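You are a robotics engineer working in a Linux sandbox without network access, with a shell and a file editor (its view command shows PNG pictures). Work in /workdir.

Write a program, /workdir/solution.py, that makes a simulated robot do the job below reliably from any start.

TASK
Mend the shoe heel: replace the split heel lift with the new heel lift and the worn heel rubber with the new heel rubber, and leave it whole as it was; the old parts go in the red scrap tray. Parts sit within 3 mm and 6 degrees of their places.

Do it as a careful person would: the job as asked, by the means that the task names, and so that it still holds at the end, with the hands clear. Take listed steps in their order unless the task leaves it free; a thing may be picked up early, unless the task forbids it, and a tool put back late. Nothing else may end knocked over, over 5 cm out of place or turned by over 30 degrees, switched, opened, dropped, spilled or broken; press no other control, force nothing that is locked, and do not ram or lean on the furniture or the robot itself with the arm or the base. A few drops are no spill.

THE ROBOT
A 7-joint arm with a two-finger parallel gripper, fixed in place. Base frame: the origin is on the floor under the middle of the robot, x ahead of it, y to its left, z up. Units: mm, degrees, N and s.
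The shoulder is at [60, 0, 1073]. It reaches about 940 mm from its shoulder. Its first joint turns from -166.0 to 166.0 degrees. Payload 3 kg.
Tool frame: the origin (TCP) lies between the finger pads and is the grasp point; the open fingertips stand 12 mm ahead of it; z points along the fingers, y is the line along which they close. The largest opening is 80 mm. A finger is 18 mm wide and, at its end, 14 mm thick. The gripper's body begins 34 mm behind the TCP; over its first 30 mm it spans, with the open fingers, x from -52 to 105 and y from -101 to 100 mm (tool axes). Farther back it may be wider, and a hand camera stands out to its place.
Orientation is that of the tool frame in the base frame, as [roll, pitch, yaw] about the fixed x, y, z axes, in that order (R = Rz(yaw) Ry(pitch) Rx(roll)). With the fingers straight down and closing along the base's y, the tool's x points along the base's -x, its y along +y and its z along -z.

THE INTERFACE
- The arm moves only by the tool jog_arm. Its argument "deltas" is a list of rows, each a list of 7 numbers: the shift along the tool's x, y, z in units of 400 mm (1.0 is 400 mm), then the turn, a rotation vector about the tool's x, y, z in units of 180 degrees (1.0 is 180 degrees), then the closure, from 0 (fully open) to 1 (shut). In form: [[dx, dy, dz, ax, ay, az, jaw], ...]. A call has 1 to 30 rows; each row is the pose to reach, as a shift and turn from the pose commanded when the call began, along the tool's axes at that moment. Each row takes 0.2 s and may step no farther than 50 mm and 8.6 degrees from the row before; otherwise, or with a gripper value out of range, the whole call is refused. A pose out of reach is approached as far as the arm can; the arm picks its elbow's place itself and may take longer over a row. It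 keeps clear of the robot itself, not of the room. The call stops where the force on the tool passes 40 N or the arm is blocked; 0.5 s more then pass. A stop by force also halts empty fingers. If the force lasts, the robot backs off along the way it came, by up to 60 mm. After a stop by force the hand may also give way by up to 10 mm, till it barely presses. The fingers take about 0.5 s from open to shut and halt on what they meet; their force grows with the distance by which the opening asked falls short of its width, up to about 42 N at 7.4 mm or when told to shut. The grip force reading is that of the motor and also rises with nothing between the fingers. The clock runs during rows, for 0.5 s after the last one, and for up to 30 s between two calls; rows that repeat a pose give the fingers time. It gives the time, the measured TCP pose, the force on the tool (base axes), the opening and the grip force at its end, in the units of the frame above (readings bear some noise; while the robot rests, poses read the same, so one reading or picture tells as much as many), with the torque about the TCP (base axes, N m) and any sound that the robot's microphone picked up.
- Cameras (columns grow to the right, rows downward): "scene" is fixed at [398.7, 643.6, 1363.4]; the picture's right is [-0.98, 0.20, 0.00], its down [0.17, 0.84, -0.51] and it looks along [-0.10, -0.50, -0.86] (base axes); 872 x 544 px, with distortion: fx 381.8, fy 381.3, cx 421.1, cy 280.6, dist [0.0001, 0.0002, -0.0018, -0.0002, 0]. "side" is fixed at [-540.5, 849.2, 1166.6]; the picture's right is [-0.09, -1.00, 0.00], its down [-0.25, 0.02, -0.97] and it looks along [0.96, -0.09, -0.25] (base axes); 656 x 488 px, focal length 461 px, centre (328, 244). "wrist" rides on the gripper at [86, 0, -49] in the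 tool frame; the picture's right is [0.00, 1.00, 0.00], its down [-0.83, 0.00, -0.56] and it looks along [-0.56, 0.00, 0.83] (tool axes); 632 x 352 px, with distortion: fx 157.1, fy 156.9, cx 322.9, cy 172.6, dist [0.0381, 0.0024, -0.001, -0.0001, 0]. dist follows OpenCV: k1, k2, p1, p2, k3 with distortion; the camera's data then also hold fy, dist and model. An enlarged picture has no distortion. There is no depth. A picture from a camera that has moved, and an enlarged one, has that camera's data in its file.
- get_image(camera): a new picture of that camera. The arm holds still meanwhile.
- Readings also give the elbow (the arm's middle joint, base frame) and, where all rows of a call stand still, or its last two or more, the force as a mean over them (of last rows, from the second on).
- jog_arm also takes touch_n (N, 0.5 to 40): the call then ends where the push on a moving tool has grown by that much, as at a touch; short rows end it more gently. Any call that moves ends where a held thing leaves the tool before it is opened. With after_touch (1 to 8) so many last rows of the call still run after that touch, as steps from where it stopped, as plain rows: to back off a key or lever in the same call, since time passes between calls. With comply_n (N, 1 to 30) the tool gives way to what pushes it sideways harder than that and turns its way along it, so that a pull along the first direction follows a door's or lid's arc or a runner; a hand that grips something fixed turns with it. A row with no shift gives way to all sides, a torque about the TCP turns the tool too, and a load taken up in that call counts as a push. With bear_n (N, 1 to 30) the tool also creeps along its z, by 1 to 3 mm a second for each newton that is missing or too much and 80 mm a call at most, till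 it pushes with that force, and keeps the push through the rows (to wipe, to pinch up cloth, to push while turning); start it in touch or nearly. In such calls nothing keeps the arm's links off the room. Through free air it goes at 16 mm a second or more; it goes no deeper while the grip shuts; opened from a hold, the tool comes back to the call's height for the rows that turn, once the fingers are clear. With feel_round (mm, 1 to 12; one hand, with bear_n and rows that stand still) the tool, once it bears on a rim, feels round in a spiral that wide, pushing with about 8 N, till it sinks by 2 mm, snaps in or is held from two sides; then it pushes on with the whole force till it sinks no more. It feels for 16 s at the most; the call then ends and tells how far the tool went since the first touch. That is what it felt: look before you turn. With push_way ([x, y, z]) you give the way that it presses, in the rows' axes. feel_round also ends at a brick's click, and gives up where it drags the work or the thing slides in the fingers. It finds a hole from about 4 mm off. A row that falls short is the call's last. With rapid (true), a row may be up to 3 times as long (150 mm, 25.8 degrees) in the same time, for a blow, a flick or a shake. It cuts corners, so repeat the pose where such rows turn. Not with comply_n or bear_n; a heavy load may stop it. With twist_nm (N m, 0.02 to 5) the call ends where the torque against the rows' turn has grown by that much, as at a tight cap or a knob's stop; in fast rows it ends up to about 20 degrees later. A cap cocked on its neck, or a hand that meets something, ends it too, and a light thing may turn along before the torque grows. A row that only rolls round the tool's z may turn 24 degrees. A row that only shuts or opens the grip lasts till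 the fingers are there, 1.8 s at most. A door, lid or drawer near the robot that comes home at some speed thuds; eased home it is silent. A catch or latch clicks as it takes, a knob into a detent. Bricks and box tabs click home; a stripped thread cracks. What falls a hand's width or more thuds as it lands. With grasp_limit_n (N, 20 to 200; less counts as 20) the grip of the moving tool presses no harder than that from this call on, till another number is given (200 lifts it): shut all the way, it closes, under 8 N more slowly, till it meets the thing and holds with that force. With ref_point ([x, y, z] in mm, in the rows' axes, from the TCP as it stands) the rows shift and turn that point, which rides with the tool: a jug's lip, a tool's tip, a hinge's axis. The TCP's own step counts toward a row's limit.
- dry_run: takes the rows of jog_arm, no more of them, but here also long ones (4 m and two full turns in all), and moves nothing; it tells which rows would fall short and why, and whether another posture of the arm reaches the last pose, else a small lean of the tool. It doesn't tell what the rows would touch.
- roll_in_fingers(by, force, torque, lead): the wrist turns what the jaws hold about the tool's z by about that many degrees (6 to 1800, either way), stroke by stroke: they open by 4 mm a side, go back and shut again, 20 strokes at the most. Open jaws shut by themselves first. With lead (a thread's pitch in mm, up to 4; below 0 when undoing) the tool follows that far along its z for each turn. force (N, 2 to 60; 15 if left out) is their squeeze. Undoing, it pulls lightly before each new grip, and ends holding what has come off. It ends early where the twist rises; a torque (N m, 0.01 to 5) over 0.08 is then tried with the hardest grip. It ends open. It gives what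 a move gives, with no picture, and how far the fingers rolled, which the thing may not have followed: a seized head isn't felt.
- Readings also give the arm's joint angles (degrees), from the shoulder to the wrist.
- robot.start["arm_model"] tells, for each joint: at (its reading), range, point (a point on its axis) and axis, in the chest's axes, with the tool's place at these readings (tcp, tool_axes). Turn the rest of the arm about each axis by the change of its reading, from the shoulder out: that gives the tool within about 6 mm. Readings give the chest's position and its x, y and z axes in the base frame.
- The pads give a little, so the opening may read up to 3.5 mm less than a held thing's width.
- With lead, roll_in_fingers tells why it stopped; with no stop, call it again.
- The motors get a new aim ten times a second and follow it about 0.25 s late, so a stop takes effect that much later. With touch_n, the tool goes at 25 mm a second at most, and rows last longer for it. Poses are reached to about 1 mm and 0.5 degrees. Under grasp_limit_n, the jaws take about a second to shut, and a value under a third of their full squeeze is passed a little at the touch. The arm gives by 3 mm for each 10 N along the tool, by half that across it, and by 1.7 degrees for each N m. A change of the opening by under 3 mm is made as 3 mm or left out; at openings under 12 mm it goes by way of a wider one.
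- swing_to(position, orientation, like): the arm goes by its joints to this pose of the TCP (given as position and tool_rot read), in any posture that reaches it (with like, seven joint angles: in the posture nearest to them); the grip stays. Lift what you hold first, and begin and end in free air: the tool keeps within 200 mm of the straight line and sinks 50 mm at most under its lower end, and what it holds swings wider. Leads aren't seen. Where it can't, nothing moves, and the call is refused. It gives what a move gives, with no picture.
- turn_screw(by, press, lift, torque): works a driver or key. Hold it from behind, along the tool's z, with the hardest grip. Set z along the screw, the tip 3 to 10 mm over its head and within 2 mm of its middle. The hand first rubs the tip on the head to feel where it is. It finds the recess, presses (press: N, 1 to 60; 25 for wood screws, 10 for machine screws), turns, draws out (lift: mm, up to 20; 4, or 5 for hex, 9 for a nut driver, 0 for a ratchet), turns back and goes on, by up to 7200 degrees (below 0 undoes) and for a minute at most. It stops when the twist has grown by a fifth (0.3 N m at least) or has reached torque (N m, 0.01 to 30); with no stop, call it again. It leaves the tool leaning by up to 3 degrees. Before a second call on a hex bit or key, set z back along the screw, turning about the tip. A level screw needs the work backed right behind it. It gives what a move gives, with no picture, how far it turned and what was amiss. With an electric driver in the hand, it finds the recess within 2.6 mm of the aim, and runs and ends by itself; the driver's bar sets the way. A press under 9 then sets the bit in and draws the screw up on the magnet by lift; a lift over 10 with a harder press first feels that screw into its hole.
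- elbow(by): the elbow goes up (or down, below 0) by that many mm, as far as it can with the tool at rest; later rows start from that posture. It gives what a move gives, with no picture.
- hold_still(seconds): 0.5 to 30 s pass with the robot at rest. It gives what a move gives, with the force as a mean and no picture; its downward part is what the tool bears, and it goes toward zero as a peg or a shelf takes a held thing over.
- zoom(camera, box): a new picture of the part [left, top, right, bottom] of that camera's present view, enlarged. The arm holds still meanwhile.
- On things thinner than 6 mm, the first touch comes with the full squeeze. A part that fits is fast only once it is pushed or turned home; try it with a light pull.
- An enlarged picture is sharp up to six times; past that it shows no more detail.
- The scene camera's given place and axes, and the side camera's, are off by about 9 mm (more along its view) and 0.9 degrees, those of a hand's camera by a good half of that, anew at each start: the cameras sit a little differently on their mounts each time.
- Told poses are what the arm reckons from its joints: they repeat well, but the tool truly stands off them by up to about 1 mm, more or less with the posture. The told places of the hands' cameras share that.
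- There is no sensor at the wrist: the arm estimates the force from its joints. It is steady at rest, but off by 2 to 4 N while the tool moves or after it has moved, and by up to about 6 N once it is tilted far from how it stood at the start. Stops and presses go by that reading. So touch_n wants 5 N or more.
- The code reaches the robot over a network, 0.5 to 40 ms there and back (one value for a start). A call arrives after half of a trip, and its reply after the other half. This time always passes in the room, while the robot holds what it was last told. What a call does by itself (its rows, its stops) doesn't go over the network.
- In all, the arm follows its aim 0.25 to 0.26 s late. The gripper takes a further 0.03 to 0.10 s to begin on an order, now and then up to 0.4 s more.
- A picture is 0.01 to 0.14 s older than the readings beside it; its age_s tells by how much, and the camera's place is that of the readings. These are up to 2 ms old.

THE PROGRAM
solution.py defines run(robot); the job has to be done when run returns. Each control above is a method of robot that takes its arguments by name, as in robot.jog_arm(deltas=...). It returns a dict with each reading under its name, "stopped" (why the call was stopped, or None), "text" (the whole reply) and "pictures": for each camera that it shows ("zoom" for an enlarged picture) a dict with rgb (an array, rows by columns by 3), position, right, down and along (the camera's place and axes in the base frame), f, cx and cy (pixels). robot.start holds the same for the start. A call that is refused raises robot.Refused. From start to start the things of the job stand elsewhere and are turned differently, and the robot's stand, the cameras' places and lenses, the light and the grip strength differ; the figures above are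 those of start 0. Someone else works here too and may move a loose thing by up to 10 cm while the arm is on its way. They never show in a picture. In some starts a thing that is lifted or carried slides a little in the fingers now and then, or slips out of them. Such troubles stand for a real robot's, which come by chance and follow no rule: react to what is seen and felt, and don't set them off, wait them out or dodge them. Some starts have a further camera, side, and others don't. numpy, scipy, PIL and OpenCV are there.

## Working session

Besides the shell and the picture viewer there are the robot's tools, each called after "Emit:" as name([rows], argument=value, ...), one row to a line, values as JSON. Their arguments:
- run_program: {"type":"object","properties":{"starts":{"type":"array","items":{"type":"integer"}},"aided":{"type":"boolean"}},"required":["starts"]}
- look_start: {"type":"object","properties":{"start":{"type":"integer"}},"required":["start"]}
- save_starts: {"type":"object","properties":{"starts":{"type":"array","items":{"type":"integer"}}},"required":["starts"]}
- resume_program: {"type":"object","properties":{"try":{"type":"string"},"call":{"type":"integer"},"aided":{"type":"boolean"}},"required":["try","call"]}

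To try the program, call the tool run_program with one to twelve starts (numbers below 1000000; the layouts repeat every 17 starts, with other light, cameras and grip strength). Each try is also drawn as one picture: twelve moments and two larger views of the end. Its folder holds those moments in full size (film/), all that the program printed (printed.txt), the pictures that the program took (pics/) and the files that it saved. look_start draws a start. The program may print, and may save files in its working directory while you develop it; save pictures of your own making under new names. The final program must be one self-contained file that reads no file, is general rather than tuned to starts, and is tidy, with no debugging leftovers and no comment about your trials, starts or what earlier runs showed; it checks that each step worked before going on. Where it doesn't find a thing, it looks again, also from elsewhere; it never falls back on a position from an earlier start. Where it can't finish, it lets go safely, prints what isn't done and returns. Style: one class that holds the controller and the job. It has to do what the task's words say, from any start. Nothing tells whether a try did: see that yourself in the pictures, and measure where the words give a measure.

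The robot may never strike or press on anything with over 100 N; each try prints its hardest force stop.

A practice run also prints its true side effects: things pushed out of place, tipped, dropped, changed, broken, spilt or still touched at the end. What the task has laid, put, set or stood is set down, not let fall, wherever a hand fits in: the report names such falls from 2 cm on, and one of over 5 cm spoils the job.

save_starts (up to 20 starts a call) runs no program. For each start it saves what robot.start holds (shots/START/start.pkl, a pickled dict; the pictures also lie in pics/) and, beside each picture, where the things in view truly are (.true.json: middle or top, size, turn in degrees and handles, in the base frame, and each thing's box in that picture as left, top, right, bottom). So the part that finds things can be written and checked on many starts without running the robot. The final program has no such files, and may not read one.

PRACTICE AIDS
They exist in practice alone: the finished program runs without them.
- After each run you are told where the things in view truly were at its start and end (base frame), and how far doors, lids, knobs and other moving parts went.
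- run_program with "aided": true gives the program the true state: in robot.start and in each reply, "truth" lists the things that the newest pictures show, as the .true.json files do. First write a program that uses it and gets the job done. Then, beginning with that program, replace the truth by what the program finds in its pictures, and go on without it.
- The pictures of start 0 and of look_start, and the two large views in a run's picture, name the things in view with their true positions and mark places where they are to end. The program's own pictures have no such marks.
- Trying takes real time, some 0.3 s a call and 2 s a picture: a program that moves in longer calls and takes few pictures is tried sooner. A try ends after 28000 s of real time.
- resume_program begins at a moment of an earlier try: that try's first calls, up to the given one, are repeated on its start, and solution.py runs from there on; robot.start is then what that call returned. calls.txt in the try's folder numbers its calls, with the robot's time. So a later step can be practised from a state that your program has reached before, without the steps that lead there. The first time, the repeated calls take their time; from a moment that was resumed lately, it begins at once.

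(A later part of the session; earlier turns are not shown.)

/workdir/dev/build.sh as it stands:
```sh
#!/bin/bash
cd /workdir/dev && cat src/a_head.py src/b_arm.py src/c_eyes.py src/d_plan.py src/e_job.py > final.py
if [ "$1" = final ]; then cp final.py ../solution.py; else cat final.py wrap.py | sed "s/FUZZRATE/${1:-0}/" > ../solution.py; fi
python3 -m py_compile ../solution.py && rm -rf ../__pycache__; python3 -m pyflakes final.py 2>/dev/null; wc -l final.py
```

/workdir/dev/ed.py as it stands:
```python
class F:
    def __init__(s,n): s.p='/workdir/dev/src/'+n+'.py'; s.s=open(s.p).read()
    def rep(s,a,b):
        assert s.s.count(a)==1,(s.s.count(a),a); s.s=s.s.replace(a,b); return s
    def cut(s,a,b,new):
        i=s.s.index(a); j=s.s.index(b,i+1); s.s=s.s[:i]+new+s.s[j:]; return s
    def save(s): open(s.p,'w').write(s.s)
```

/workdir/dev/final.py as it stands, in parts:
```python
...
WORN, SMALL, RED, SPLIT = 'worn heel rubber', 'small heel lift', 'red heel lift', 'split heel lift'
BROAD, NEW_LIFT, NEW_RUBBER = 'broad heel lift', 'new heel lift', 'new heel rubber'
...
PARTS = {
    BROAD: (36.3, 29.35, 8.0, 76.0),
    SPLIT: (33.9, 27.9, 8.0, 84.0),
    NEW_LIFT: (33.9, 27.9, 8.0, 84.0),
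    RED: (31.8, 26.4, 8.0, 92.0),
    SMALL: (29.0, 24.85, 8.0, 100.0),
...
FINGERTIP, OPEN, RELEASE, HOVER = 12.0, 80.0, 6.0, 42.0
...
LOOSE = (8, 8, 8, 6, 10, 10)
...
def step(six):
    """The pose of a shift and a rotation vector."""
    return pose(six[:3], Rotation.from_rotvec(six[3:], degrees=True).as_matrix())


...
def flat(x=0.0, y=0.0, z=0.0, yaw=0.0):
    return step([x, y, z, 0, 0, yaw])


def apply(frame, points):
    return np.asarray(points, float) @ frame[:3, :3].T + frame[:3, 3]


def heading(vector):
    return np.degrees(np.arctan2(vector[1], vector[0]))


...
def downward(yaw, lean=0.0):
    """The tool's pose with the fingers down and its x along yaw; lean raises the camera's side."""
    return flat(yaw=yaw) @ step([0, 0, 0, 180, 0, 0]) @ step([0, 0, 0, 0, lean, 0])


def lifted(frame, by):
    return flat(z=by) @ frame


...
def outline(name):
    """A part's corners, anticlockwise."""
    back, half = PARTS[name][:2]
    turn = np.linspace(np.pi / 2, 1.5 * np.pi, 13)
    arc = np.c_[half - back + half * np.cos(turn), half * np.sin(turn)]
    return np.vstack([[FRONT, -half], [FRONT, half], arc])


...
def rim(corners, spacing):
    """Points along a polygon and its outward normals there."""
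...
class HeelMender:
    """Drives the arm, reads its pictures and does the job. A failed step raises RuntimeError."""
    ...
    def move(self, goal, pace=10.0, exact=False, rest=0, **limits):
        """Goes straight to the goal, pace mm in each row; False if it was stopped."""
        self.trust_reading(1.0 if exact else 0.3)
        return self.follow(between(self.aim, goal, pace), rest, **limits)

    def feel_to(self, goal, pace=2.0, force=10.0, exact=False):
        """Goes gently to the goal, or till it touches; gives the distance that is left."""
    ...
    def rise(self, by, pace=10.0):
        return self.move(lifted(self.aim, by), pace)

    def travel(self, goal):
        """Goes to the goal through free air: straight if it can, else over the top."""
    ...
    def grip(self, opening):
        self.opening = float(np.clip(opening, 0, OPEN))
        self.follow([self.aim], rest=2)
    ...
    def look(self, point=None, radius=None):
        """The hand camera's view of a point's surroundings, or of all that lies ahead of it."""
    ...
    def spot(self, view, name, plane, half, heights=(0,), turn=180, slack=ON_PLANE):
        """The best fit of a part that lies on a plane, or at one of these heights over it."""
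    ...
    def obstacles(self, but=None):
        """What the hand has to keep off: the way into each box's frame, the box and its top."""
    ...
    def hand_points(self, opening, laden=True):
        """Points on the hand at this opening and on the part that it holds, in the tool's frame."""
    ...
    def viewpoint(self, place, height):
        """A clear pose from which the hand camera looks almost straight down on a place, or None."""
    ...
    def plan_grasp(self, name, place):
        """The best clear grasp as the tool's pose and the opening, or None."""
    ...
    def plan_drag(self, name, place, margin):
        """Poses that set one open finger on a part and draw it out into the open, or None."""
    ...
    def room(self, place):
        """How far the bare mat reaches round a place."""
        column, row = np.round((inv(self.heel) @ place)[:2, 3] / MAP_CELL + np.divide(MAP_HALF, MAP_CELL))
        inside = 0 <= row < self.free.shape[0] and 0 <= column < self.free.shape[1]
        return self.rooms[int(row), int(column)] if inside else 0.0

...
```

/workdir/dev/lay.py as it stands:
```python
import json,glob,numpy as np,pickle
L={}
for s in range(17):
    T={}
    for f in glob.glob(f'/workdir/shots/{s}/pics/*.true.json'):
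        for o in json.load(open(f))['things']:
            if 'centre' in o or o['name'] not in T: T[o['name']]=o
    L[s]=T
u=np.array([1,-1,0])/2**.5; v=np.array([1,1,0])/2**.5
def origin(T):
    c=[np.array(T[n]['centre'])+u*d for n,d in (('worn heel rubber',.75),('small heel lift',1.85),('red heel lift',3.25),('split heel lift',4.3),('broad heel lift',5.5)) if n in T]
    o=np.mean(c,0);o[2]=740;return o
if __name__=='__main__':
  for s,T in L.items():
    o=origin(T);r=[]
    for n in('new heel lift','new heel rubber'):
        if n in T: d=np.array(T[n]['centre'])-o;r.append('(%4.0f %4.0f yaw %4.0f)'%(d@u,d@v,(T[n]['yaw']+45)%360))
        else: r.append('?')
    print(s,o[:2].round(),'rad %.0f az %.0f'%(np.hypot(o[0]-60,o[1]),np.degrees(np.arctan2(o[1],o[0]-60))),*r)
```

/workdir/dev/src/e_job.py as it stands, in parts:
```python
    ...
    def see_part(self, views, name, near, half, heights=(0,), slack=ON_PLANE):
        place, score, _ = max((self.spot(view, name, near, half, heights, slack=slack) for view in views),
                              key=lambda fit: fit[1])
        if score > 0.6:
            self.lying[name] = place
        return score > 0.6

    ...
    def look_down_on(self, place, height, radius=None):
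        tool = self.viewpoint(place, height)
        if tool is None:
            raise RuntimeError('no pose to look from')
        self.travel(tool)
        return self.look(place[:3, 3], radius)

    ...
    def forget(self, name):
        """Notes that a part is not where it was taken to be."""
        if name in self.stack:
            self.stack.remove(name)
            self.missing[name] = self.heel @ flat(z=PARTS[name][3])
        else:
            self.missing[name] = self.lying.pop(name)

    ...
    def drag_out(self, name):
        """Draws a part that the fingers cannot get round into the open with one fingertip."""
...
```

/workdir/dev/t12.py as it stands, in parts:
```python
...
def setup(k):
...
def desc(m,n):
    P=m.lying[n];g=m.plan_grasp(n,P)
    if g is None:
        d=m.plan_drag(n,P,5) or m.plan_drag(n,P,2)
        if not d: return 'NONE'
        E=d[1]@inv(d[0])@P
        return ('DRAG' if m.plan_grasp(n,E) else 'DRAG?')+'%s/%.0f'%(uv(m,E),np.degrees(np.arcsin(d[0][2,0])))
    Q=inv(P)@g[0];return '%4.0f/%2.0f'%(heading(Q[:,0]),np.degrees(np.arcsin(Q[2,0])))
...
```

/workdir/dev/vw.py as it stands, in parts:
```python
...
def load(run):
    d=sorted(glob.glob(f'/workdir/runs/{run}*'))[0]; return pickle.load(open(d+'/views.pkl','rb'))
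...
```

```bash
cd /workdir/runs; grep -n "40 N" 014_start37/calls.txt | head -3 | cut -c1-700; sed -n 109,114p 014_start37/calls.txt | cut -c1-400; grep -n -B3 -A4 "passed its limit" 014_start40/log.txt | cut -c1-260; grep -h -A7 "DRAG_OUT" 01[0-3]*/log.txt | grep "t=10.0\|plan_drag\|n1[0-9] \|n20" | cut -c1-170 | head -60
```

```text
109 184.7 s jog_arm
110 187.8 s jog_arm
111 190.2 s jog_arm
112 190.8 s jog_arm
113 194.5 s jog_arm
114 196.4 s jog_arm
208-     #125 t264 n6 (-95.6 -83.7 91.4 y-9.0 p-0.1 r-0.1) F [0.4, -2.4, -0.6] w 80.1 g 0.1 
209-     #126 t267 n13 t=10.0 (-96.2 -83.3 29.2 y-9.0 p-0.1 r-0.1) F [0.7, -3.0, -1.4] w 80.1 g 0.1 
210-     #127 t270 n12 t=10.0 (-96.0 -82.3 21.2 y-9.0 p-0.1 r-0.2) F [1.7, -0.6, 1.4] w 80.1 g 0.0 stopped in row 12: touch
211:     #128 t272 n4 t=10.0 (-96.0 -83.0 20.9 y-8.9 p0.0 r-0.5) F [1.9, 0.1, -0.3] w 79.8 g 0.1 stops so far: 1, the hardest at 40 N stopped in row 4: the force on the tool passed its limit at 40 N (the readings are from after the stop)
212-     #129 t276 n20 (-172.9 -103.4 18.2 y-8.9 p-0.3 r-0.0) F [0.4, -1.0, -0.6] w 80.1 g 0.1 stops so far: 1, the hardest at 40 N
213-     #130 t278 n5 (-192.0 -108.9 18.4 y-8.9 p-0.3 r-0.0) F [0.9, -2.0, -0.4] w 80.1 g 0.0 stops so far: 1, the hardest at 40 N
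214-     #131 t279 n7 (-192.0 -109.2 87.6 y-8.9 p-0.3 r-0.0) F [1.8, 0.6, -0.4] w 80.1 g 0.0 stops so far: 1, the hardest at 40 N
215- FIND_PART worn heel rubber
--
227-     #138 t298 n13 t=10.0 (-99.4 -87.3 29.1 y-10.4 p0.1 r0.2) F [0.7, -0.7, -1.0] w 80.1 g 0.0 stops so far: 1, the hardest at 40 N
228-     #139 t301 n12 t=10.0 (-99.3 -87.1 20.9 y-10.4 p0.1 r-0.4) F [1.2, -2.7, 2.2] w 79.8 g 0.0 stops so far: 1, the hardest at 40 N stopped in row 12: touch
229-     #140 t303 n4 t=10.0 (-99.1 -87.4 20.9 y-10.3 p-0.2 r-0.3) F [2.6, -4.4, 6.8] w 80.1 g 0.0 stops so far: 1, the hardest at 40 N
230:     #141 t304 n20 (-116.8 -91.2 20.9 y-10.3 p0.0 r-0.7) F [1.0, -1.1, -2.1] w 80.1 g 0.0 stops so far: 2, the hardest at 40 N stopped in row 7: the force on the tool passed its limit at 40 N (the readings are from after the stop)
231-     #142 t307 n8 (-116.7 -91.3 91.0 y-10.3 p-0.1 r-0.6) F [0.8, -1.3, -1.7] w 80.1 g 0.1 stops so far: 2, the hardest at 40 N
232- FIND_PART worn heel rubber
233-    #143 t308 n7 (-242.5 -66.6 190.6 y-0.4 p-0.0 r-0.0) F [0.0, -1.3, -1.5] w 80.1 g 0.1 stops so far: 2, the hardest at 40 N
234-    truth worn rubber (-103.4 -44.8 4.1 y135.9 p0.0 r0.0)tilt180
    plan_drag new heel rubber (-66.5 37.9 -0.0 y121.4 p-0.0 r0.0) -> [(-107.7 -0.8 21.0 y-38.6 p0.0 r0.0) (-164.2 -57.5 21.0 y-38.6 p0.0 r0.0)] 0.7s
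      #127 t215 n13 t=10.0 (-108.1 -0.6 29.2 y-38.6 p0.1 r0.1) F [-1.2, 1.9, -0.4] w 80.0 g 0.0 
      #128 t218 n13 t=10.0 (-107.7 -1.0 20.9 y-38.8 p0.0 r-0.3) F [-0.2, 1.5, 1.7] w 80.0 g 0.1 stopped in row 13: touch
      #129 t220 n4 t=10.0 (-107.3 0.2 20.6 y-38.4 p-0.2 r-0.4) F [1.4, -0.3, 7.6] w 80.0 g 0.1 
      #130 t224 n20 (-160.4 -51.9 20.2 y-38.2 p-0.1 r-0.6) F [6.0, 2.9, 9.5] w 80.0 g 0.2 
    plan_drag new heel rubber (-74.1 -29.7 0.0 y-4.7 p-0.0 r0.0) -> [(-113.0 11.3 21.0 y35.3 p-0.0 r-0.0) (-190.2 -9.4 21.0 y35.3 p-0.0 r-0.0)] 1.9s
      #215 t358 n13 t=10.0 (-113.0 11.5 28.9 y35.3 p-0.1 r0.0) F [-0.5, 2.8, 1.6] w 80.0 g 0.1 
      #216 t361 n12 t=10.0 (-112.6 11.4 20.6 y35.3 p0.0 r0.5) F [-2.0, -1.2, 8.6] w 80.0 g 0.0 
      #217 t365 n20 (-186.6 -7.3 20.4 y35.7 p0.2 r0.5) F [1.5, -2.6, 14.0] w 80.0 g 0.1 
    plan_drag new heel lift (80.5 -91.4 -0.0 y-42.0 p-0.0 r-0.0) -> [(26.2 -107.1 20.0 y-82.0 p0.0 r0.0) (95.3 -147.4 20.0 y-82.0 p0.0 r0.0)] 1.7s
      #107 t191 n19 (26.2 -107.0 89.1 y-81.9 p0.1 r-0.0) F [0.0, 1.2, -2.0] w 79.9 g 0.2 
      #108 t194 n13 t=10.0 (26.0 -106.9 27.6 y-81.9 p0.1 r-0.1) F [-1.2, 0.5, -1.5] w 79.9 g 0.1 
      #109 t198 n12 t=10.0 (26.2 -107.0 19.9 y-81.9 p0.1 r-0.6) F [0.3, -0.5, -1.8] w 79.9 g 0.1 stopped in row 12: touch
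      #110 t199 n4 t=10.0 (25.9 -107.4 20.1 y-81.9 p-0.2 r-0.0) F [0.5, 1.3, 0.0] w 79.9 g 0.0 stopped in row 4: touch
      #111 t203 n20 (92.2 -144.5 19.6 y-81.7 p-0.1 r-0.3) F [0.3, 3.8, 6.9] w 79.7 g 0.2 
    plan_drag new heel rubber (-14.6 75.2 -0.0 y125.5 p-0.0 r-0.0) -> [(-69.8 87.5 21.0 y-94.5 p0.0 r-0.0) (-149.8 87.2 21.0 y-94.5 p0.0 r-0.0)] 1.4s
      #144 t245 n15 (-69.7 87.7 90.5 y-94.3 p0.1 r-0.1) F [-0.1, 0.3, -1.1] w 80.1 g 0.0 
      #145 t248 n13 t=10.0 (-69.6 87.5 28.8 y-94.3 p0.1 r-0.1) F [-0.3, 0.7, 0.6] w 80.1 g 0.1 
      #146 t251 n12 t=10.0 (-69.9 87.8 20.5 y-94.4 p0.1 r-0.5) F [-0.8, -1.1, 6.4] w 80.1 g 0.1 
      #147 t255 n20 (-148.2 87.5 20.6 y-94.6 p-0.2 r-0.3) F [0.8, -2.3, 10.5] w 80.1 g 0.3 
    plan_drag new heel lift (-71.6 48.8 -0.0 y32.9 p-0.0 r-0.0) -> None 0.6s
    plan_drag new heel lift (-73.7 49.4 -0.0 y32.9 p0.0 r-0.0) -> None 0.9s
    plan_drag new heel lift (-73.6 49.4 -0.0 y33.0 p0.0 r-0.0) -> None 0.7s
    plan_drag new heel lift (-73.6 49.4 0.0 y32.9 p0.0 r0.0) -> None 1.0s
    plan_drag new heel lift (-73.6 49.3 0.0 y32.9 p0.0 r0.0) -> None 1.2s
    plan_drag new heel lift (-73.5 49.4 -0.0 y32.9 p0.0 r-0.0) -> None 0.7s
    plan_drag new heel lift (-133.7 34.4 -0.0 y-20.1 p0.0 r-0.0) 5 -> [(-174.4 58.0 20.0 y-120.1 p0.0 r-0.0) (-260.9 108.0 20.0 y-120.1 p0.0 r-0.0)] 5.7s
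      #105 t193 n20 (-174.6 56.7 141.6 y-119.9 p-0.1 r-0.5) F [-2.9, 1.2, -0.4] w 79.8 g 0.0 
      #107 t198 n13 t=10.0 (-174.3 57.4 27.0 y-119.9 p-0.1 r-0.4) F [-0.3, 0.6, 0.1] w 79.8 g 0.0 
      #108 t201 n12 t=10.0 (-174.0 57.5 19.9 y-119.9 p0.0 r-0.6) F [-1.9, 1.1, 0.5] w 79.8 g 0.1 stopped in row 12: touch
      #109 t202 n4 t=10.0 (-174.4 58.5 20.0 y-120.1 p-0.1 r0.0) F [-2.4, 0.0, 7.7] w 80.1 g 0.2 
    plan_drag new heel rubber (-14.1 73.6 -0.0 y124.7 p-0.0 r-0.0) 5 -> [(-68.1 86.6 21.0 y-95.3 p0.0 r-0.0) (-164.7 60.9 21.0 y-95.3 p0.0 r-0.0)] 1.7s
      #127 t222 n15 (-67.9 86.8 91.1 y-95.2 p0.2 r-0.2) F [0.1, -2.3, 0.0] w 79.5 g 0.1 
      #128 t225 n13 t=10.0 (-68.1 86.4 29.1 y-95.1 p0.2 r-0.3) F [0.7, -1.0, 0.4] w 79.5 g 0.0 
      #129 t228 n13 t=10.0 (-68.7 87.0 21.1 y-95.1 p-0.1 r0.1) F [-0.6, -1.4, 0.9] w 79.5 g 0.1 stopped in row 13: touch
      #130 t230 n5 t=10.0 (-67.6 86.8 20.6 y-95.8 p-0.1 r-0.5) F [-2.3, -2.4, 8.1] w 79.5 g 0.1 
      #131 t234 n20 (-141.1 67.1 20.5 y-95.2 p-0.2 r-0.5) F [1.1, -3.6, 10.8] w 80.0 g 1.3 
    plan_drag new heel lift (-71.6 48.5 -0.0 y33.1 p-0.0 r-0.0) 5 -> [(-126.8 76.6 20.0 y-116.9 p0.0 r-0.0) (-223.4 102.5 20.0 y-116.9 p0.0 r-0.0)] 2.3s
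      #128 t234 n20 (-127.7 75.9 124.7 y-116.8 p0.0 r0.1) F [-0.5, 0.3, 1.6] w 79.8 g 0.0 
      #130 t238 n13 t=10.0 (-127.1 76.1 27.9 y-116.8 p0.1 r0.1) F [-1.8, -0.3, 2.2] w 79.8 g 0.1 
      #131 t241 n12 t=10.0 (-127.5 76.4 19.8 y-116.9 p-0.0 r-0.4) F [-1.6, -2.3, 9.8] w 80.1 g 0.5 
      #132 t246 n20 (-202.9 98.4 19.8 y-116.9 p-0.2 r-0.5) F [0.6, -3.1, 9.4] w 80.1 g 0.9 
   plan_drag red heel lift (-67.2 -68.3 -0.0 y-120.8 p0.0 r-0.0) 5 -> [(-49.1 -120.2 20.0 y19.2 p-0.0 r0.0) (-118.4 -160.2 20.0 y19.2 p-0.0 r0.0)] 8.0s
     #110 t190 n13 t=10.0 (-49.7 -119.8 27.8 y19.0 p0.0 r-0.4) F [-0.5, 1.6, 1.2] w 80.1 g 0.1 
     #111 t193 n12 t=10.0 (-49.0 -119.1 19.3 y19.4 p-0.1 r-0.6) F [-0.8, -0.5, 9.9] w 79.8 g 0.1 
     #112 t198 n20 (-116.6 -157.1 19.5 y19.1 p0.1 r-0.7) F [0.0, 0.1, 14.3] w 80.1 g 0.0 
   plan_drag split heel lift (303.4 -65.5 7.9 y-46.4 p0.0 r0.1) 5 -> None 7.4s
   plan_drag split heel lift (303.4 -65.5 7.9 y-46.4 p0.0 r0.1) 2 -> None 7.8s
   plan_drag split heel lift (303.4 -65.5 7.9 y-46.3 p0.0 r0.1) 5 -> None 7.3s
   plan_drag split heel lift (303.4 -65.5 7.9 y-46.3 p0.0 r0.1) 2 -> None 7.6s
   plan_drag split heel lift (303.4 -65.5 7.9 y-46.3 p0.0 r0.1) 5 -> None 7.6s
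   plan_drag split heel lift (303.4 -65.5 7.9 y-46.3 p0.0 r0.1) 2 -> None 7.7s
   plan_drag split heel lift (303.4 -65.6 8.0 y-46.4 p0.0 r0.0) 5 -> None 8.5s
   plan_drag split heel lift (303.4 -65.6 8.0 y-46.4 p0.0 r0.0) 2 -> None 8.1s
   plan_drag split heel lift (303.3 -65.8 8.0 y-46.3 p0.0 r0.0) 5 -> None 9.0s
   plan_drag split heel lift (303.3 -65.8 8.0 y-46.3 p0.0 r0.0) 2 -> None 8.2s
   plan_drag split heel lift (303.0 -65.6 8.0 y-46.4 p0.0 r0.0) 5 -> None 8.8s
   plan_drag split heel lift (303.0 -65.6 8.0 y-46.4 p0.0 r0.0) 2 -> None 7.9s
   plan_drag split heel lift (303.2 -65.5 7.9 y-46.4 p0.0 r0.1) 5 -> None 8.4s
   plan_drag split heel lift (303.2 -65.5 7.9 y-46.4 p0.0 r0.1) 2 -> None 7.9s
```

```bash
cd /workdir/dev; cat > t18.py <<'EOF'
import sys,pickle,glob,time
exec(open('vw.py').read().split("if __name__")[0])
def mk(v):
    m=HeelMender.__new__(HeelMender);f=v['fits'][0];m.mount=f[3];m.mat_tint=f[5];m.heel=v['heel'];m.leaflet=None
    v['rgb']=cv2.GaussianBlur(v['raw'].astype(np.float32),(0,0),0.8);return m,f
def rel(m,P):
    Q=inv(m.heel)@P;return '(%.1f %.1f %.1f y%.0f tilt%.0f)'%(*apply(Q,[0,0,4]),heading(Q[:,0]),np.degrees(np.arccos(min(1,Q[2,2]))))
for run,ids in (('014_start4/',(19,20,21,22)),('014_start41',(13,15,16,17,18,19,20)),('014_start40',(13,15,17,18,21,22,24,25,26,27,28))):
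    V=load(run)
    for i in ids:
        v=V[i];m,(name,P,score,*_)=mk(v);t=time.time()
        o=m.spot(v,name,P,(15,15),(-6,0,6),15,LOOSE)
        best=max((m.spot(v,name,P@flat(z=4)@flat(yaw=a)@step([0,0,0,0,13,0])@flat(z=-4,yaw=-a),(12,12),(-4,4),7.5,LOOSE) for a in (0,90,180,270)),key=lambda f:f[1])
        print(run,i,rel(m,P),'%.2f'%score,'|',rel(m,o[0]),'%.2f'%o[1],'|',rel(m,best[0]),'%.2f'%best[1],'%.1fs'%(time.time()-t))
EOF
python3 t18.py; python3 vw.py 014_start4/ 19,21,22 1.3 3; cp ../v/a.png ../v/b.png;  python3 vw.py 014_start41 13,15,17 1.3 3; python3 -c "
import cv2,numpy as np
cv2.imwrite('/workdir/v/a.png',np.vstack([cv2.imread('/workdir/v/b.png'),cv2.imread('/workdir/v/a.png')]))"
```

```text
Traceback (most recent call last):
  File "/workdir/dev/t18.py", line 9, in <module>
    V=load(run)
  File "<string>", line 4, in load
NotADirectoryError: [Errno 20] Not a directory: '/workdir/runs/014_start4/calls.txt/views.pkl'
Traceback (most recent call last):
  File "/workdir/dev/vw.py", line 33, in <module>
    V=load(sys.argv[1]);ids=[int(a) for a in sys.argv[2].split(',')]
  File "/workdir/dev/vw.py", line 4, in load
    d=sorted(glob.glob(f'/workdir/runs/{run}*'))[0]; return pickle.load(open(d+'/views.pkl','rb'))
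                                                                        ~~~~^^^^^^^^^^^^^^^^^^^^^
NotADirectoryError: [Errno 20] Not a directory: '/workdir/runs/014_start4/calls.txt/views.pkl'
```

View /workdir/v/a.png

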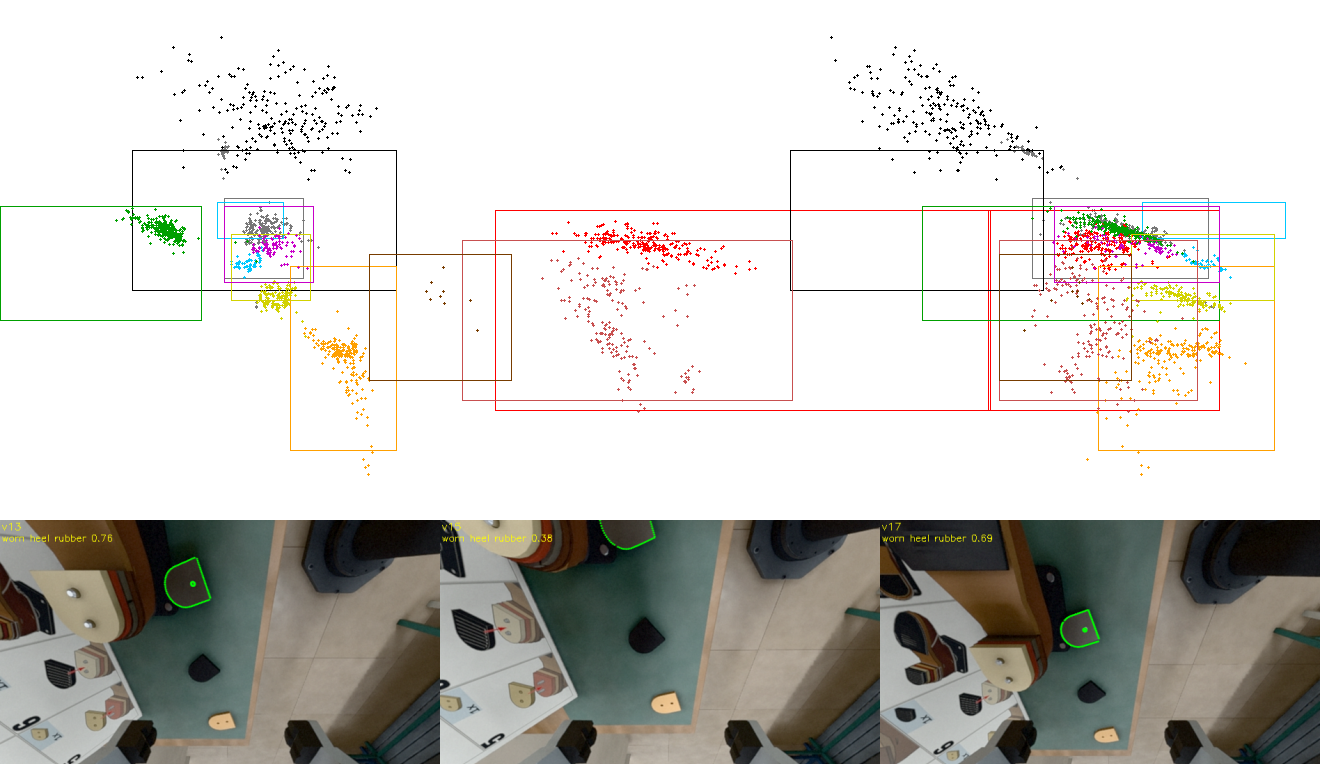

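```bash
cd /workdir/dev; sed -i "s#d=sorted(glob.glob(f'/workdir/runs/{run}\*'))\[0\]#d=sorted(glob.glob(f'/workdir/runs/{run}*'),key=len)[0]#" vw.py; sed -i "s#014_start4/#014_start4#" t18.py; python3 t18.py; python3 vw.py 014_start4 19,21,22 1.3 3
```

```text
014_start4 19 (-136.6 -45.1 4.0 y-64 tilt0) 0.31 | (-135.9 -44.1 -1.1 y-57 tilt13) 0.38 | (-136.1 -44.2 0.3 y-59 tilt20) 0.42 0.7s
014_start4 20 (-209.4 -26.2 4.0 y0 tilt0) 0.00 | (-208.3 -25.2 -5.3 y-0 tilt3) 0.00 | (-208.4 -25.2 -5.2 y-0 tilt2) 0.00 0.3s
014_start4 21 (-136.2 -41.2 4.0 y1 tilt0) 0.65 | (-134.7 -41.7 10.7 y-1 tilt16) 0.80 | (-134.8 -41.7 10.6 y-1 tilt16) 0.80 0.7s
014_start4 22 (-134.6 -41.4 4.0 y-0 tilt0) 0.79 | (-134.5 -41.7 9.4 y-1 tilt13) 0.84 | (-134.5 -41.7 9.7 y-1 tilt13) 0.84 0.7s
014_start41 13 (9.1 -61.5 12.0 y-72 tilt0) 0.76 | (9.2 -61.6 11.5 y-72 tilt10) 0.93 | (9.2 -61.6 11.5 y-72 tilt11) 0.93 0.3s
014_start41 15 (9.5 -61.2 12.0 y-72 tilt0) 0.38 | (9.3 -61.7 14.6 y-72 tilt1) 0.39 | (9.1 -61.7 15.0 y-73 tilt11) 0.39 0.6s
014_start41 16 (-109.2 -200.4 12.0 y-1 tilt0) 0.45 | (-109.4 -204.9 1.5 y1 tilt10) 0.53 | (-109.5 -192.6 18.2 y0 tilt19) 0.57 0.6s
014_start41 17 (9.4 -61.1 12.0 y-72 tilt0) 0.69 | (8.1 -60.3 6.5 y-72 tilt16) 0.94 | (8.0 -60.2 6.1 y-73 tilt17) 0.97 0.3s
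014_start41 18 (9.1 -61.3 12.0 y-71 tilt0) 0.41 | (8.9 -62.0 15.6 y-72 tilt1) 0.40 | (8.7 -62.1 16.9 y-73 tilt5) 0.40 0.6s
014_start41 19 (-109.0 -200.5 12.0 y-0 tilt0) 0.44 | (-112.2 -206.7 -3.1 y-1 tilt10) 0.50 | (-109.0 -192.9 18.6 y0 tilt18) 0.56 0.7s
014_start41 20 (9.0 -61.6 12.0 y-73 tilt0) 0.68 | (7.8 -60.7 6.3 y-73 tilt16) 0.98 | (9.3 -61.2 9.6 y-72 tilt13) 1.00 0.3s
014_start40 13 (-21.0 -59.6 4.0 y147 tilt0) 0.76 | (-20.3 -60.1 9.5 y147 tilt7) 0.89 | (-20.4 -60.2 9.0 y146 tilt12) 0.89 0.3s
014_start40 15 (-19.1 -60.6 12.0 y148 tilt0) 0.74 | (-19.1 -60.3 10.0 y147 tilt6) 0.88 | (-19.4 -60.4 9.9 y147 tilt8) 0.89 0.3s
014_start40 17 (-27.5 -54.5 12.0 y144 tilt0) 0.42 | (-23.7 -58.3 5.5 y143 tilt9) 0.48 | (-23.9 -57.9 8.4 y144 tilt13) 0.50 0.6s
014_start40 18 (-68.6 -208.3 4.0 y91 tilt0) 0.53 | (-65.4 -197.1 1.3 y87 tilt13) 0.40 | (-64.7 -204.1 8.4 y90 tilt8) 0.56 0.6s
014_start40 21 (-28.2 -56.2 4.0 y144 tilt0) 0.73 | (-28.2 -56.2 4.4 y144 tilt12) 0.89 | (-28.1 -56.2 4.6 y144 tilt12) 0.90 0.3s
014_start40 22 (-23.9 -57.8 12.0 y146 tilt0) 0.72 | (-23.7 -57.2 10.8 y145 tilt9) 0.87 | (-24.1 -57.3 9.8 y146 tilt7) 0.89 0.3s
014_start40 24 (-41.4 -51.8 4.0 y141 tilt0) 0.62 | (-41.7 -51.8 4.4 y141 tilt5) 0.64 | (-41.6 -51.5 5.7 y141 tilt11) 0.65 0.6s
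014_start40 25 (-49.5 -47.5 4.0 y141 tilt0) 0.56 | (-49.8 -46.4 9.8 y142 tilt15) 0.71 | (-50.1 -47.1 9.3 y141 tilt17) 0.74 0.6s
014_start40 26 (-50.2 -46.2 12.0 y142 tilt0) 0.76 | (-50.1 -46.3 12.4 y143 tilt4) 0.74 | (-49.9 -46.1 11.9 y143 tilt7) 0.76 0.6s
014_start40 27 (-53.6 -42.9 4.0 y140 tilt0) 0.68 | (-53.7 -42.7 4.7 y141 tilt4) 0.70 | (-55.4 -40.5 9.1 y141 tilt7) 0.69 0.6s
014_start40 28 (-81.3 -37.8 12.0 y141 tilt0) 0.57 | (-81.2 -38.2 5.4 y141 tilt3) 0.61 | (-80.8 -38.0 6.4 y140 tilt16) 0.61 0.7s
```

View /workdir/v/a.png

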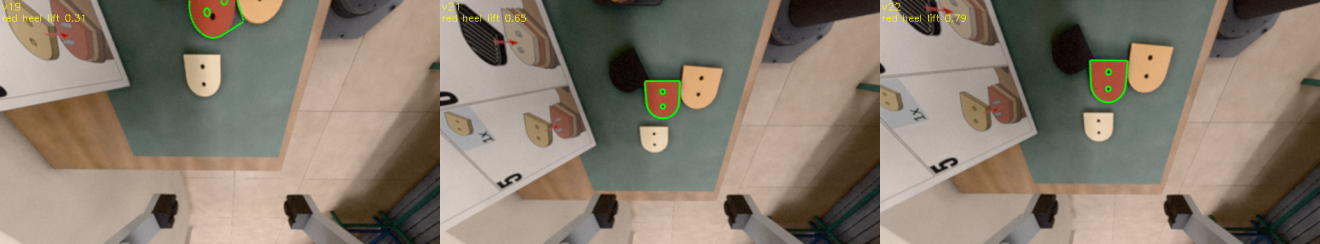

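```bash
cd /workdir/dev; cat > /tmp/e4.py <<'EOF'
import sys; sys.path.insert(0,'/workdir/dev')
from ed import F
F('d_plan').rep("def obstacles(self, but=None):","def obstacles(self, *but):").rep("if name != but]","if name not in but]"
).rep("obstacles, least, best = self.obstacles(but=name), np.inf, None","obstacles, least, best = self.obstacles(name), np.inf, None"
).rep('''    def plan_drag(self, name, place, margin):
''','''    def plan_drag(self, name, place, margin, obstacles):
''').rep('''        points, obstacles = self.hand_points(OPEN), self.obstacles(but=name)
        edge = np.insert(rim(outline(name), 6.0)[0], 2, 3.0, axis=1)
''','''        points, edge = self.hand_points(OPEN), np.insert(rim(outline(name), 6.0)[0], 2, 3.0, axis=1)
        top = flat(*apply(place, [0, 0, PARTS[name][2]]), heading(place[:, 0]))
''').rep('''            tip = place @ flat(z=PARTS[name][2], yaw=yaw) @ flat(ahead) @ downward(0, lean)
''','''            tip = top @ flat(yaw=yaw) @ flat(ahead) @ downward(0, lean)
''').rep('''            end = path[-1] @ place
''','''            end = path[-1] @ flat(*top[:2, 3], self.heel[2, 3], heading(top[:, 0]))
''').rep('''- self.room(end), path))
''','''- self.room(end), path, end))
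''').rep('''        for _, path in sorted(slides''','''        for _, path, end in sorted(slides''').rep("if self.plan_grasp(name, path[-1] @ place):","if self.plan_grasp(name, end):").save()

F('e_job').cut("    def drag_out(self, name):","        now, score, _ = self.spot(view, name, place, (15, 15), turn=7.5)",'''    def drag_out(self, name):
        """Draws a part that the fingers cannot get round into the open with one fingertip."""
        self.look_again(name, self.look_down_on(self.lying[name], 150, 55))
        place = self.lying[name]
        plan = (self.plan_drag(name, place, 5, self.obstacles(name))
                or self.plan_drag(name, place, 2, self.obstacles(name))
                or self.plan_drag(name, place, 2, self.obstacles(*self.lying)))
        if plan is None:
            self.forget(name)
            raise RuntimeError(f'the hand cannot get at the {name}')
        start, end = plan
        self.grip(OPEN)
        self.travel(lifted(start, 70))
        self.forget(name)
        if self.feel_to(lifted(start, 12), 5.0) < 3:
            self.feel_to(lifted(start, -12), 1.0)
            depth = self.tool[2, 3] - start[2, 3] - 4
            self.move(lifted(start, depth), 2.0)
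            self.move(lifted(end, depth), 4.0)
            self.missing[name] = end @ inv(start) @ place
        self.rise(70)

    def look_again(self, name, view):
        """Measures a lying part, which may lean on something, from near by; False if it is gone."""
        place = self.lying[name]
''').rep('''        return now if score > 0.5 else None
''','''        if score > 0.5:
            self.lying[name] = now
        return score > 0.5
''').rep('''        now = self.look_again(name)
        if now is None:
            return self.forget(name)
        self.lying[name] = now
''','''        if not self.look_again(name, self.look(place[:3, 3], 55)):
            return self.forget(name)
        now = self.lying[name]
''').rep('''            if (self.viewpoint(spot, 190) is not None
                    and self.see_part([self.look_down_on(spot, 190)], name, spot, (190, 190), (0, 8))):
                return
''','''            if self.viewpoint(spot, 190) is None:
                continue
            view = self.look_down_on(spot, 190)
            if self.see_part([view], name, spot, (190, 190), (0, 8)):
                for other, place in self.lying.items():  # Its neighbours may have been pushed.
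                    if other != name and norm((place - self.lying[name])[:2, 3]) < 130:
                        self.see_part([view], other, place, (60, 60))
                return
''').rep("        for _ in range(8):\n            self.locate","        for _ in range(6):\n            self.locate").save()
EOF
python3 /tmp/e4.py; ./build.sh 0.006; sed -i 's/d=m.plan_drag(n,P,5) or m.plan_drag(n,P,2)/d=m.plan_drag(n,P,5,m.obstacles(n)) or m.plan_drag(n,P,2,m.obstacles(n)) or m.plan_drag(n,P,2,m.obstacles(*m.lying))/' t12.py
cat > t19.py <<'EOF'
import sys; sys.argv=['x','0']
exec(open('t12.py').read().split("if __name__")[0])
m,v0=setup(4);m.lying[SMALL]=m.heel@flat(-210,-25);m.stack=[BROAD,SPLIT]
m.lying[RED]=m.heel@flat(-134.5,-41.7,5)@step([0,0,0,8,-8,0]);t=time.time();print(desc(m,RED),time.time()-t)
for k in (6,7,0,3,12):
  for u,v,y in ((9,-61.5,-72),(-20,-60,147),(-50,-46,141),(40,-66,20),(80,-66,100),(-55,0,30),(-20,62,0)):
    m,v0=setup(k);m.lying.pop(NEW_LIFT)
    m.lying[WORN]=m.heel@flat(u,v,6)@step([0,0,0,12*np.sign(-v) if v else 0,0 if v else -12,0])@flat(yaw=y);t=time.time();print(k,u,v,desc(m,WORN),'%.0fs'%(time.time()-t),end=' | ')
  print()
EOF
python3 t19.py
```

```text
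1249 final.py
DRAG[-155, 36]/0 7.011301755905151
6 9 -61.5 DRAG[96, -112]/-12 2s | 6 -20 -60 DRAG[-107, -10]/25 2s | 6 -50 -46 DRAG[-150, -46]/0 2s | 6 40 -66 DRAG[109, -106]/-12 2s | 6 80 -66 DRAG[149, -106]/-12 3s | 6 -55 0 DRAG[-142, -50]/25 2s | 6 -20 62 DRAG[-117, 36]/0 2s | 
7 9 -61.5 DRAG[96, -111]/0 2s | 7 -20 -60 DRAG[67, -110]/-12 2s | 7 -50 -46 DRAG[-50, -106]/0 2s | 7 40 -66 DRAG[109, -106]/-12 2s | 7 80 -66 DRAG[149, -106]/-12 3s | 7 -55 0 DRAG[-135, 0]/25 1s | 7 -20 62 DRAG?[-97, 41]/-12 1s | 
0 9 -61.5 DRAG[96, -111]/0 2s | 0 -20 -60 DRAG[67, -110]/-12 2s | 0 -50 -46 DRAG[7, -103]/25 2s | 0 40 -66 DRAG[109, -106]/-12 2s | 0 80 -66 DRAG[149, -106]/-12 3s | 0 -55 0 DRAG[-152, -26]/25 1s | 0 -20 62 DRAG?[-97, 41]/-12 1s | 
3 9 -61.5 DRAG[-60, -101]/25 2s | 3 -20 -60 DRAG[-107, -110]/-12 2s | 3 -50 -46 DRAG[-121, -117]/0 2s | 3 40 -66 DRAG[-29, -106]/25 2s | 3 80 -66 DRAG[167, -116]/-12 3s | 3 -55 0 DRAG[-142, 50]/25 2s | 3 -20 62 DRAG[-120, 62]/0 2s | 
12 9 -61.5 DRAG[96, -112]/0 2s | 12 -20 -60 DRAG[67, -110]/-12 2s | 12 -50 -46 DRAG[-100, 41]/25 2s | 12 40 -66 DRAG[109, -106]/-12 2s | 12 80 -66 DRAG[149, -106]/-12 3s | 12 -55 0 DRAG[-142, 50]/25 2s | 12 -20 62 DRAG[-117, 36]/0 2s | 
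```

Emit:
run_program(starts=[40,43,48,50,53,56], aided=true)

```text
start 40: the program ran to its end; ended at 437 s after 273 calls; force stops 0; side effects: none; picture: runs/015_start40/film.png
truly, at the start (base frame, mm): broad heel lift middle [340.0, 499.0, 820.0], turned -45.0 degrees; new heel lift middle [236.0, 460.0, 744.0], turned 175.0 degrees; red heel lift middle [342.0, 497.0, 836.0], turned -45.0 degrees; small heel lift middle [343.0, 496.0, 844.0], turned -45.0 degrees; new heel rubber middle [202.0, 676.0, 744.0], turned -164.0 degrees; split heel lift middle [341.0, 498.0, 828.0], turned -45.0 degrees; worn heel rubber middle [344.0, 495.0, 853.0], turned -45.0 degrees; red scrap tray top [536.0, 253.0, 744.0], turned -45.0 degrees
truly, at the end (base frame, mm): broad heel lift middle [340.0, 499.0, 820.0], turned -45.0 degrees; new heel lift middle [341.0, 498.0, 828.0], turned -45.0 degrees; red heel lift middle [342.0, 497.0, 836.0], turned -45.0 degrees; small heel lift middle [343.0, 496.0, 844.0], turned -45.0 degrees; new heel rubber middle [344.0, 495.0, 853.0], turned -45.0 degrees; split heel lift middle [556.0, 278.0, 748.0], turned 0.0 degrees; worn heel rubber middle [511.0, 229.0, 748.0], turned 0.0 degrees; heel leaflet middle [543.0, 590.0, 873.0], turned -50.0 degrees; red scrap tray middle [536.0, 253.0, 754.0], turned -45.0 degrees
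Trouble: the worn heel rubber is not in the fingers.
Trouble: the red heel lift is not in the fingers.
Trouble: the red heel lift is not in the fingers.
Trouble: the new heel rubber does not go down to its seat.
The heel is mended and the old parts are in the tray.

start 43: the program ran to its end; ended at 970 s after 591 calls; force stops 0; side effects: heel rubber worn on the floor; heel rubber worn was dropped, not set down; picture: runs/015_start43/film.png
truly, at the start (base frame, mm): broad heel lift middle [375.0, 463.0, 820.0], turned -45.0 degrees; new heel lift middle [357.0, 546.0, 744.0], turned -12.0 degrees; red heel lift middle [377.0, 461.0, 836.0], turned -45.0 degrees; small heel lift middle [378.0, 461.0, 844.0], turned -45.0 degrees; new heel rubber middle [166.0, 489.0, 744.0], turned 51.0 degrees; split heel lift middle [376.0, 462.0, 828.0], turned -45.0 degrees; worn heel rubber middle [379.0, 460.0, 853.0], turned -45.0 degrees; red scrap tray top [571.0, 218.0, 744.0], turned -45.0 degrees; red scrap tray middle [571.0, 218.0, 754.0], turned -45.0 degrees; heel leaflet middle [560.0, 602.0, 873.0], turned -45.0 degrees
truly, at the end (base frame, mm): broad heel lift middle [376.0, 463.0, 820.0], turned -45.0 degrees; new heel lift middle [377.0, 462.0, 828.0], turned -45.0 degrees; red heel lift middle [378.0, 461.0, 836.0], turned -45.0 degrees; small heel lift middle [378.0, 461.0, 844.0], turned -45.0 degrees; new heel rubber middle [379.0, 460.0, 853.0], turned -45.0 degrees; split heel lift middle [590.0, 243.0, 748.0], turned 0.0 degrees; worn heel rubber middle [-884.0, -458.0, 4.0], turned 144.0 degrees; red scrap tray top [571.0, 218.0, 744.0], turned -45.0 degrees; heel leaflet middle [560.0, 602.0, 873.0], turned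 -45.0 degrees; red scrap tray middle [571.0, 218.0, 754.0], turned -45.0 degrees
Trouble: the worn heel rubber is not in the fingers.
Trouble: the worn heel rubber is not in sight.
Trouble: the worn heel rubber is not in sight.
Trouble: the worn heel rubber is not in sight.
Trouble: the worn heel rubber is not in sight.
Trouble: the worn heel rubber is not in sight.
Trouble: the small heel lift is not in the fingers.
Trouble: the split heel lift is not in the fingers.
Trouble: the new heel lift is not in the fingers.
Trouble: the new heel rubber has shifted in the fingers.
Trouble: the worn heel rubber is not in sight.
Trouble: the worn heel rubber is not in sight.
Trouble: the worn heel rubber is not in sight.
Trouble: the worn heel rubber is not in sight.
Trouble: the worn heel rubber is not in sight.
Trouble: the worn heel rubber is not in sight.
Not done: scrap the worn heel rubber; check the worn heel rubber

start 48: the program ran to its end; ended at 573 s after 376 calls; force stops 0; side effects: none; picture: runs/015_start48/film.png
truly, at the start (base frame, mm): broad heel lift middle [446.0, 534.0, 820.0], turned -45.0 degrees; new heel lift middle [256.0, 580.0, 744.0], turned -113.0 degrees; red heel lift middle [448.0, 532.0, 836.0], turned -45.0 degrees; small heel lift middle [449.0, 531.0, 844.0], turned -45.0 degrees; new heel rubber middle [430.0, 603.0, 744.0], turned 76.0 degrees; split heel lift middle [447.0, 533.0, 828.0], turned -45.0 degrees; worn heel rubber middle [450.0, 530.0, 853.0], turned -45.0 degrees; red scrap tray top [642.0, 288.0, 744.0], turned -45.0 degrees
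truly, at the end (base frame, mm): broad heel lift middle [446.0, 534.0, 820.0], turned -45.0 degrees; new heel lift middle [447.0, 533.0, 828.0], turned -45.0 degrees; red heel lift middle [448.0, 532.0, 836.0], turned -45.0 degrees; small heel lift middle [449.0, 531.0, 844.0], turned -45.0 degrees; new heel rubber middle [450.0, 530.0, 853.0], turned -45.0 degrees; split heel lift middle [663.0, 313.0, 748.0], turned 0.0 degrees; worn heel rubber middle [618.0, 263.0, 748.0], turned 0.0 degrees; red scrap tray top [642.0, 288.0, 744.0], turned -45.0 degrees; heel leaflet middle [590.0, 697.0, 873.0], turned -42.0 degrees; red scrap tray middle [642.0, 288.0, 754.0], turned -45.0 degrees
Trouble: the worn heel rubber is not in the fingers.
Trouble: the new heel lift is not in the fingers.
Trouble: the red heel lift is not in the fingers.
Trouble: the red heel lift is not in the fingers.
Trouble: the new heel rubber is not in the fingers.
Trouble: the new heel rubber has shifted in the fingers.
The heel is mended and the old parts are in the tray.

start 50: the program ran to its end; ended at 617 s after 373 calls; force stops 3, the hardest at 40 N; side effects: none; picture: runs/015_start50/film.png
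truly, at the start (base frame, mm): broad heel lift middle [376.0, 604.0, 820.0], turned -45.0 degrees; new heel lift middle [186.0, 715.0, 744.0], turned -35.0 degrees; red heel lift middle [377.0, 603.0, 836.0], turned -45.0 degrees; small heel lift middle [378.0, 602.0, 844.0], turned -45.0 degrees; new heel rubber middle [270.0, 543.0, 744.0], turned -24.0 degrees; split heel lift middle [376.0, 604.0, 828.0], turned -45.0 degrees; worn heel rubber middle [379.0, 601.0, 853.0], turned -45.0 degrees; red scrap tray top [571.0, 359.0, 744.0], turned -45.0 degrees
truly, at the end (base frame, mm): broad heel lift middle [376.0, 605.0, 820.0], turned -45.0 degrees; new heel lift middle [377.0, 604.0, 828.0], turned -45.0 degrees; red heel lift middle [378.0, 603.0, 836.0], turned -45.0 degrees; small heel lift middle [379.0, 602.0, 844.0], turned -45.0 degrees; new heel rubber middle [379.0, 601.0, 853.0], turned -45.0 degrees; split heel lift middle [588.0, 382.0, 748.0], turned 0.0 degrees; worn heel rubber middle [538.0, 332.0, 748.0], turned 0.0 degrees; red scrap tray top [572.0, 359.0, 744.0], turned -45.0 degrees; heel leaflet middle [582.0, 684.0, 873.0], turned -46.0 degrees; red scrap tray middle [572.0, 359.0, 754.0], turned -45.0 degrees
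Trouble: the worn heel rubber is not in the fingers.
Trouble: the worn heel rubber is not in the fingers.
Trouble: the worn heel rubber is not in the fingers.
Trouble: the small heel lift is not in the fingers.
Trouble: the red heel lift is not in the fingers.
Trouble: the new heel rubber is not in the fingers.
The heel is mended and the old parts are in the tray.

start 53: the program ran to its end; ended at 453 s after 292 calls; force stops 0; side effects: none; picture: runs/015_start53/film.png
truly, at the start (base frame, mm): broad heel lift middle [411.0, 499.0, 820.0], turned -45.0 degrees; new heel lift middle [273.0, 462.0, 744.0], turned 104.0 degrees; red heel lift middle [413.0, 497.0, 836.0], turned -45.0 degrees; small heel lift middle [413.0, 496.0, 844.0], turned -45.0 degrees; new heel rubber middle [330.0, 533.0, 744.0], turned -74.0 degrees; split heel lift middle [412.0, 498.0, 828.0], turned -45.0 degrees; worn heel rubber middle [414.0, 495.0, 853.0], turned -45.0 degrees; red scrap tray top [607.0, 253.0, 744.0], turned -45.0 degrees; red scrap tray middle [607.0, 253.0, 754.0], turned -45.0 degrees
truly, at the end (base frame, mm): broad heel lift middle [411.0, 499.0, 820.0], turned -45.0 degrees; new heel lift middle [412.0, 497.0, 828.0], turned -45.0 degrees; red heel lift middle [412.0, 497.0, 836.0], turned -45.0 degrees; small heel lift middle [414.0, 496.0, 844.0], turned -45.0 degrees; new heel rubber middle [414.0, 495.0, 853.0], turned -45.0 degrees; split heel lift middle [622.0, 278.0, 753.0], turned 0.0 degrees; worn heel rubber middle [599.0, 230.0, 748.0], turned -87.0 degrees; red scrap tray top [606.0, 253.0, 744.0], turned -45.0 degrees; heel leaflet middle [615.0, 571.0, 873.0], turned -42.0 degrees; red scrap tray middle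 [606.0, 253.0, 754.0], turned -45.0 degrees
Trouble: the worn heel rubber is not in the fingers.
Trouble: the worn heel rubber is not in the fingers.
Trouble: the small heel lift is not in the fingers.
Trouble: the new heel rubber is not in the fingers.
The heel is mended and the old parts are in the tray.

start 56: the program ran to its end; ended at 546 s after 347 calls; force stops 0; side effects: none; picture: runs/015_start56/film.png
truly, at the start (base frame, mm): broad heel lift middle [305.0, 605.0, 820.0], turned -45.0 degrees; new heel lift middle [268.0, 744.0, 744.0], turned 108.0 degrees; red heel lift middle [307.0, 603.0, 836.0], turned -45.0 degrees; small heel lift middle [307.0, 602.0, 844.0], turned -45.0 degrees; new heel rubber middle [350.0, 662.0, 744.0], turned 80.0 degrees; split heel lift middle [306.0, 604.0, 828.0], turned -45.0 degrees; worn heel rubber middle [308.0, 601.0, 853.0], turned -45.0 degrees; red scrap tray top [501.0, 359.0, 744.0], turned -45.0 degrees; red scrap tray middle [501.0, 359.0, 754.0], turned -45.0 degrees
truly, at the end (base frame, mm): broad heel lift middle [305.0, 605.0, 820.0], turned -45.0 degrees; new heel lift middle [306.0, 603.0, 828.0], turned -45.0 degrees; red heel lift middle [307.0, 603.0, 836.0], turned -45.0 degrees; small heel lift middle [308.0, 602.0, 844.0], turned -45.0 degrees; new heel rubber middle [308.0, 601.0, 853.0], turned -45.0 degrees; split heel lift middle [475.0, 339.0, 748.0], turned -90.0 degrees; worn heel rubber middle [525.0, 386.0, 748.0], turned -90.0 degrees; red scrap tray top [501.0, 359.0, 744.0], turned -45.0 degrees; heel leaflet middle [489.0, 744.0, 873.0], turned -45.0 degrees; red scrap tray middle [501.0, 359.0, 754.0], turned -45.0 degrees
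Trouble: the split heel lift is not in the fingers.
Trouble: the red heel lift is not in the fingers.
Trouble: the red heel lift is not in the fingers.
Trouble: the small heel lift is not in the fingers.
Trouble: the new heel rubber is not in the fingers.
The heel is mended and the old parts are in the tray.
```

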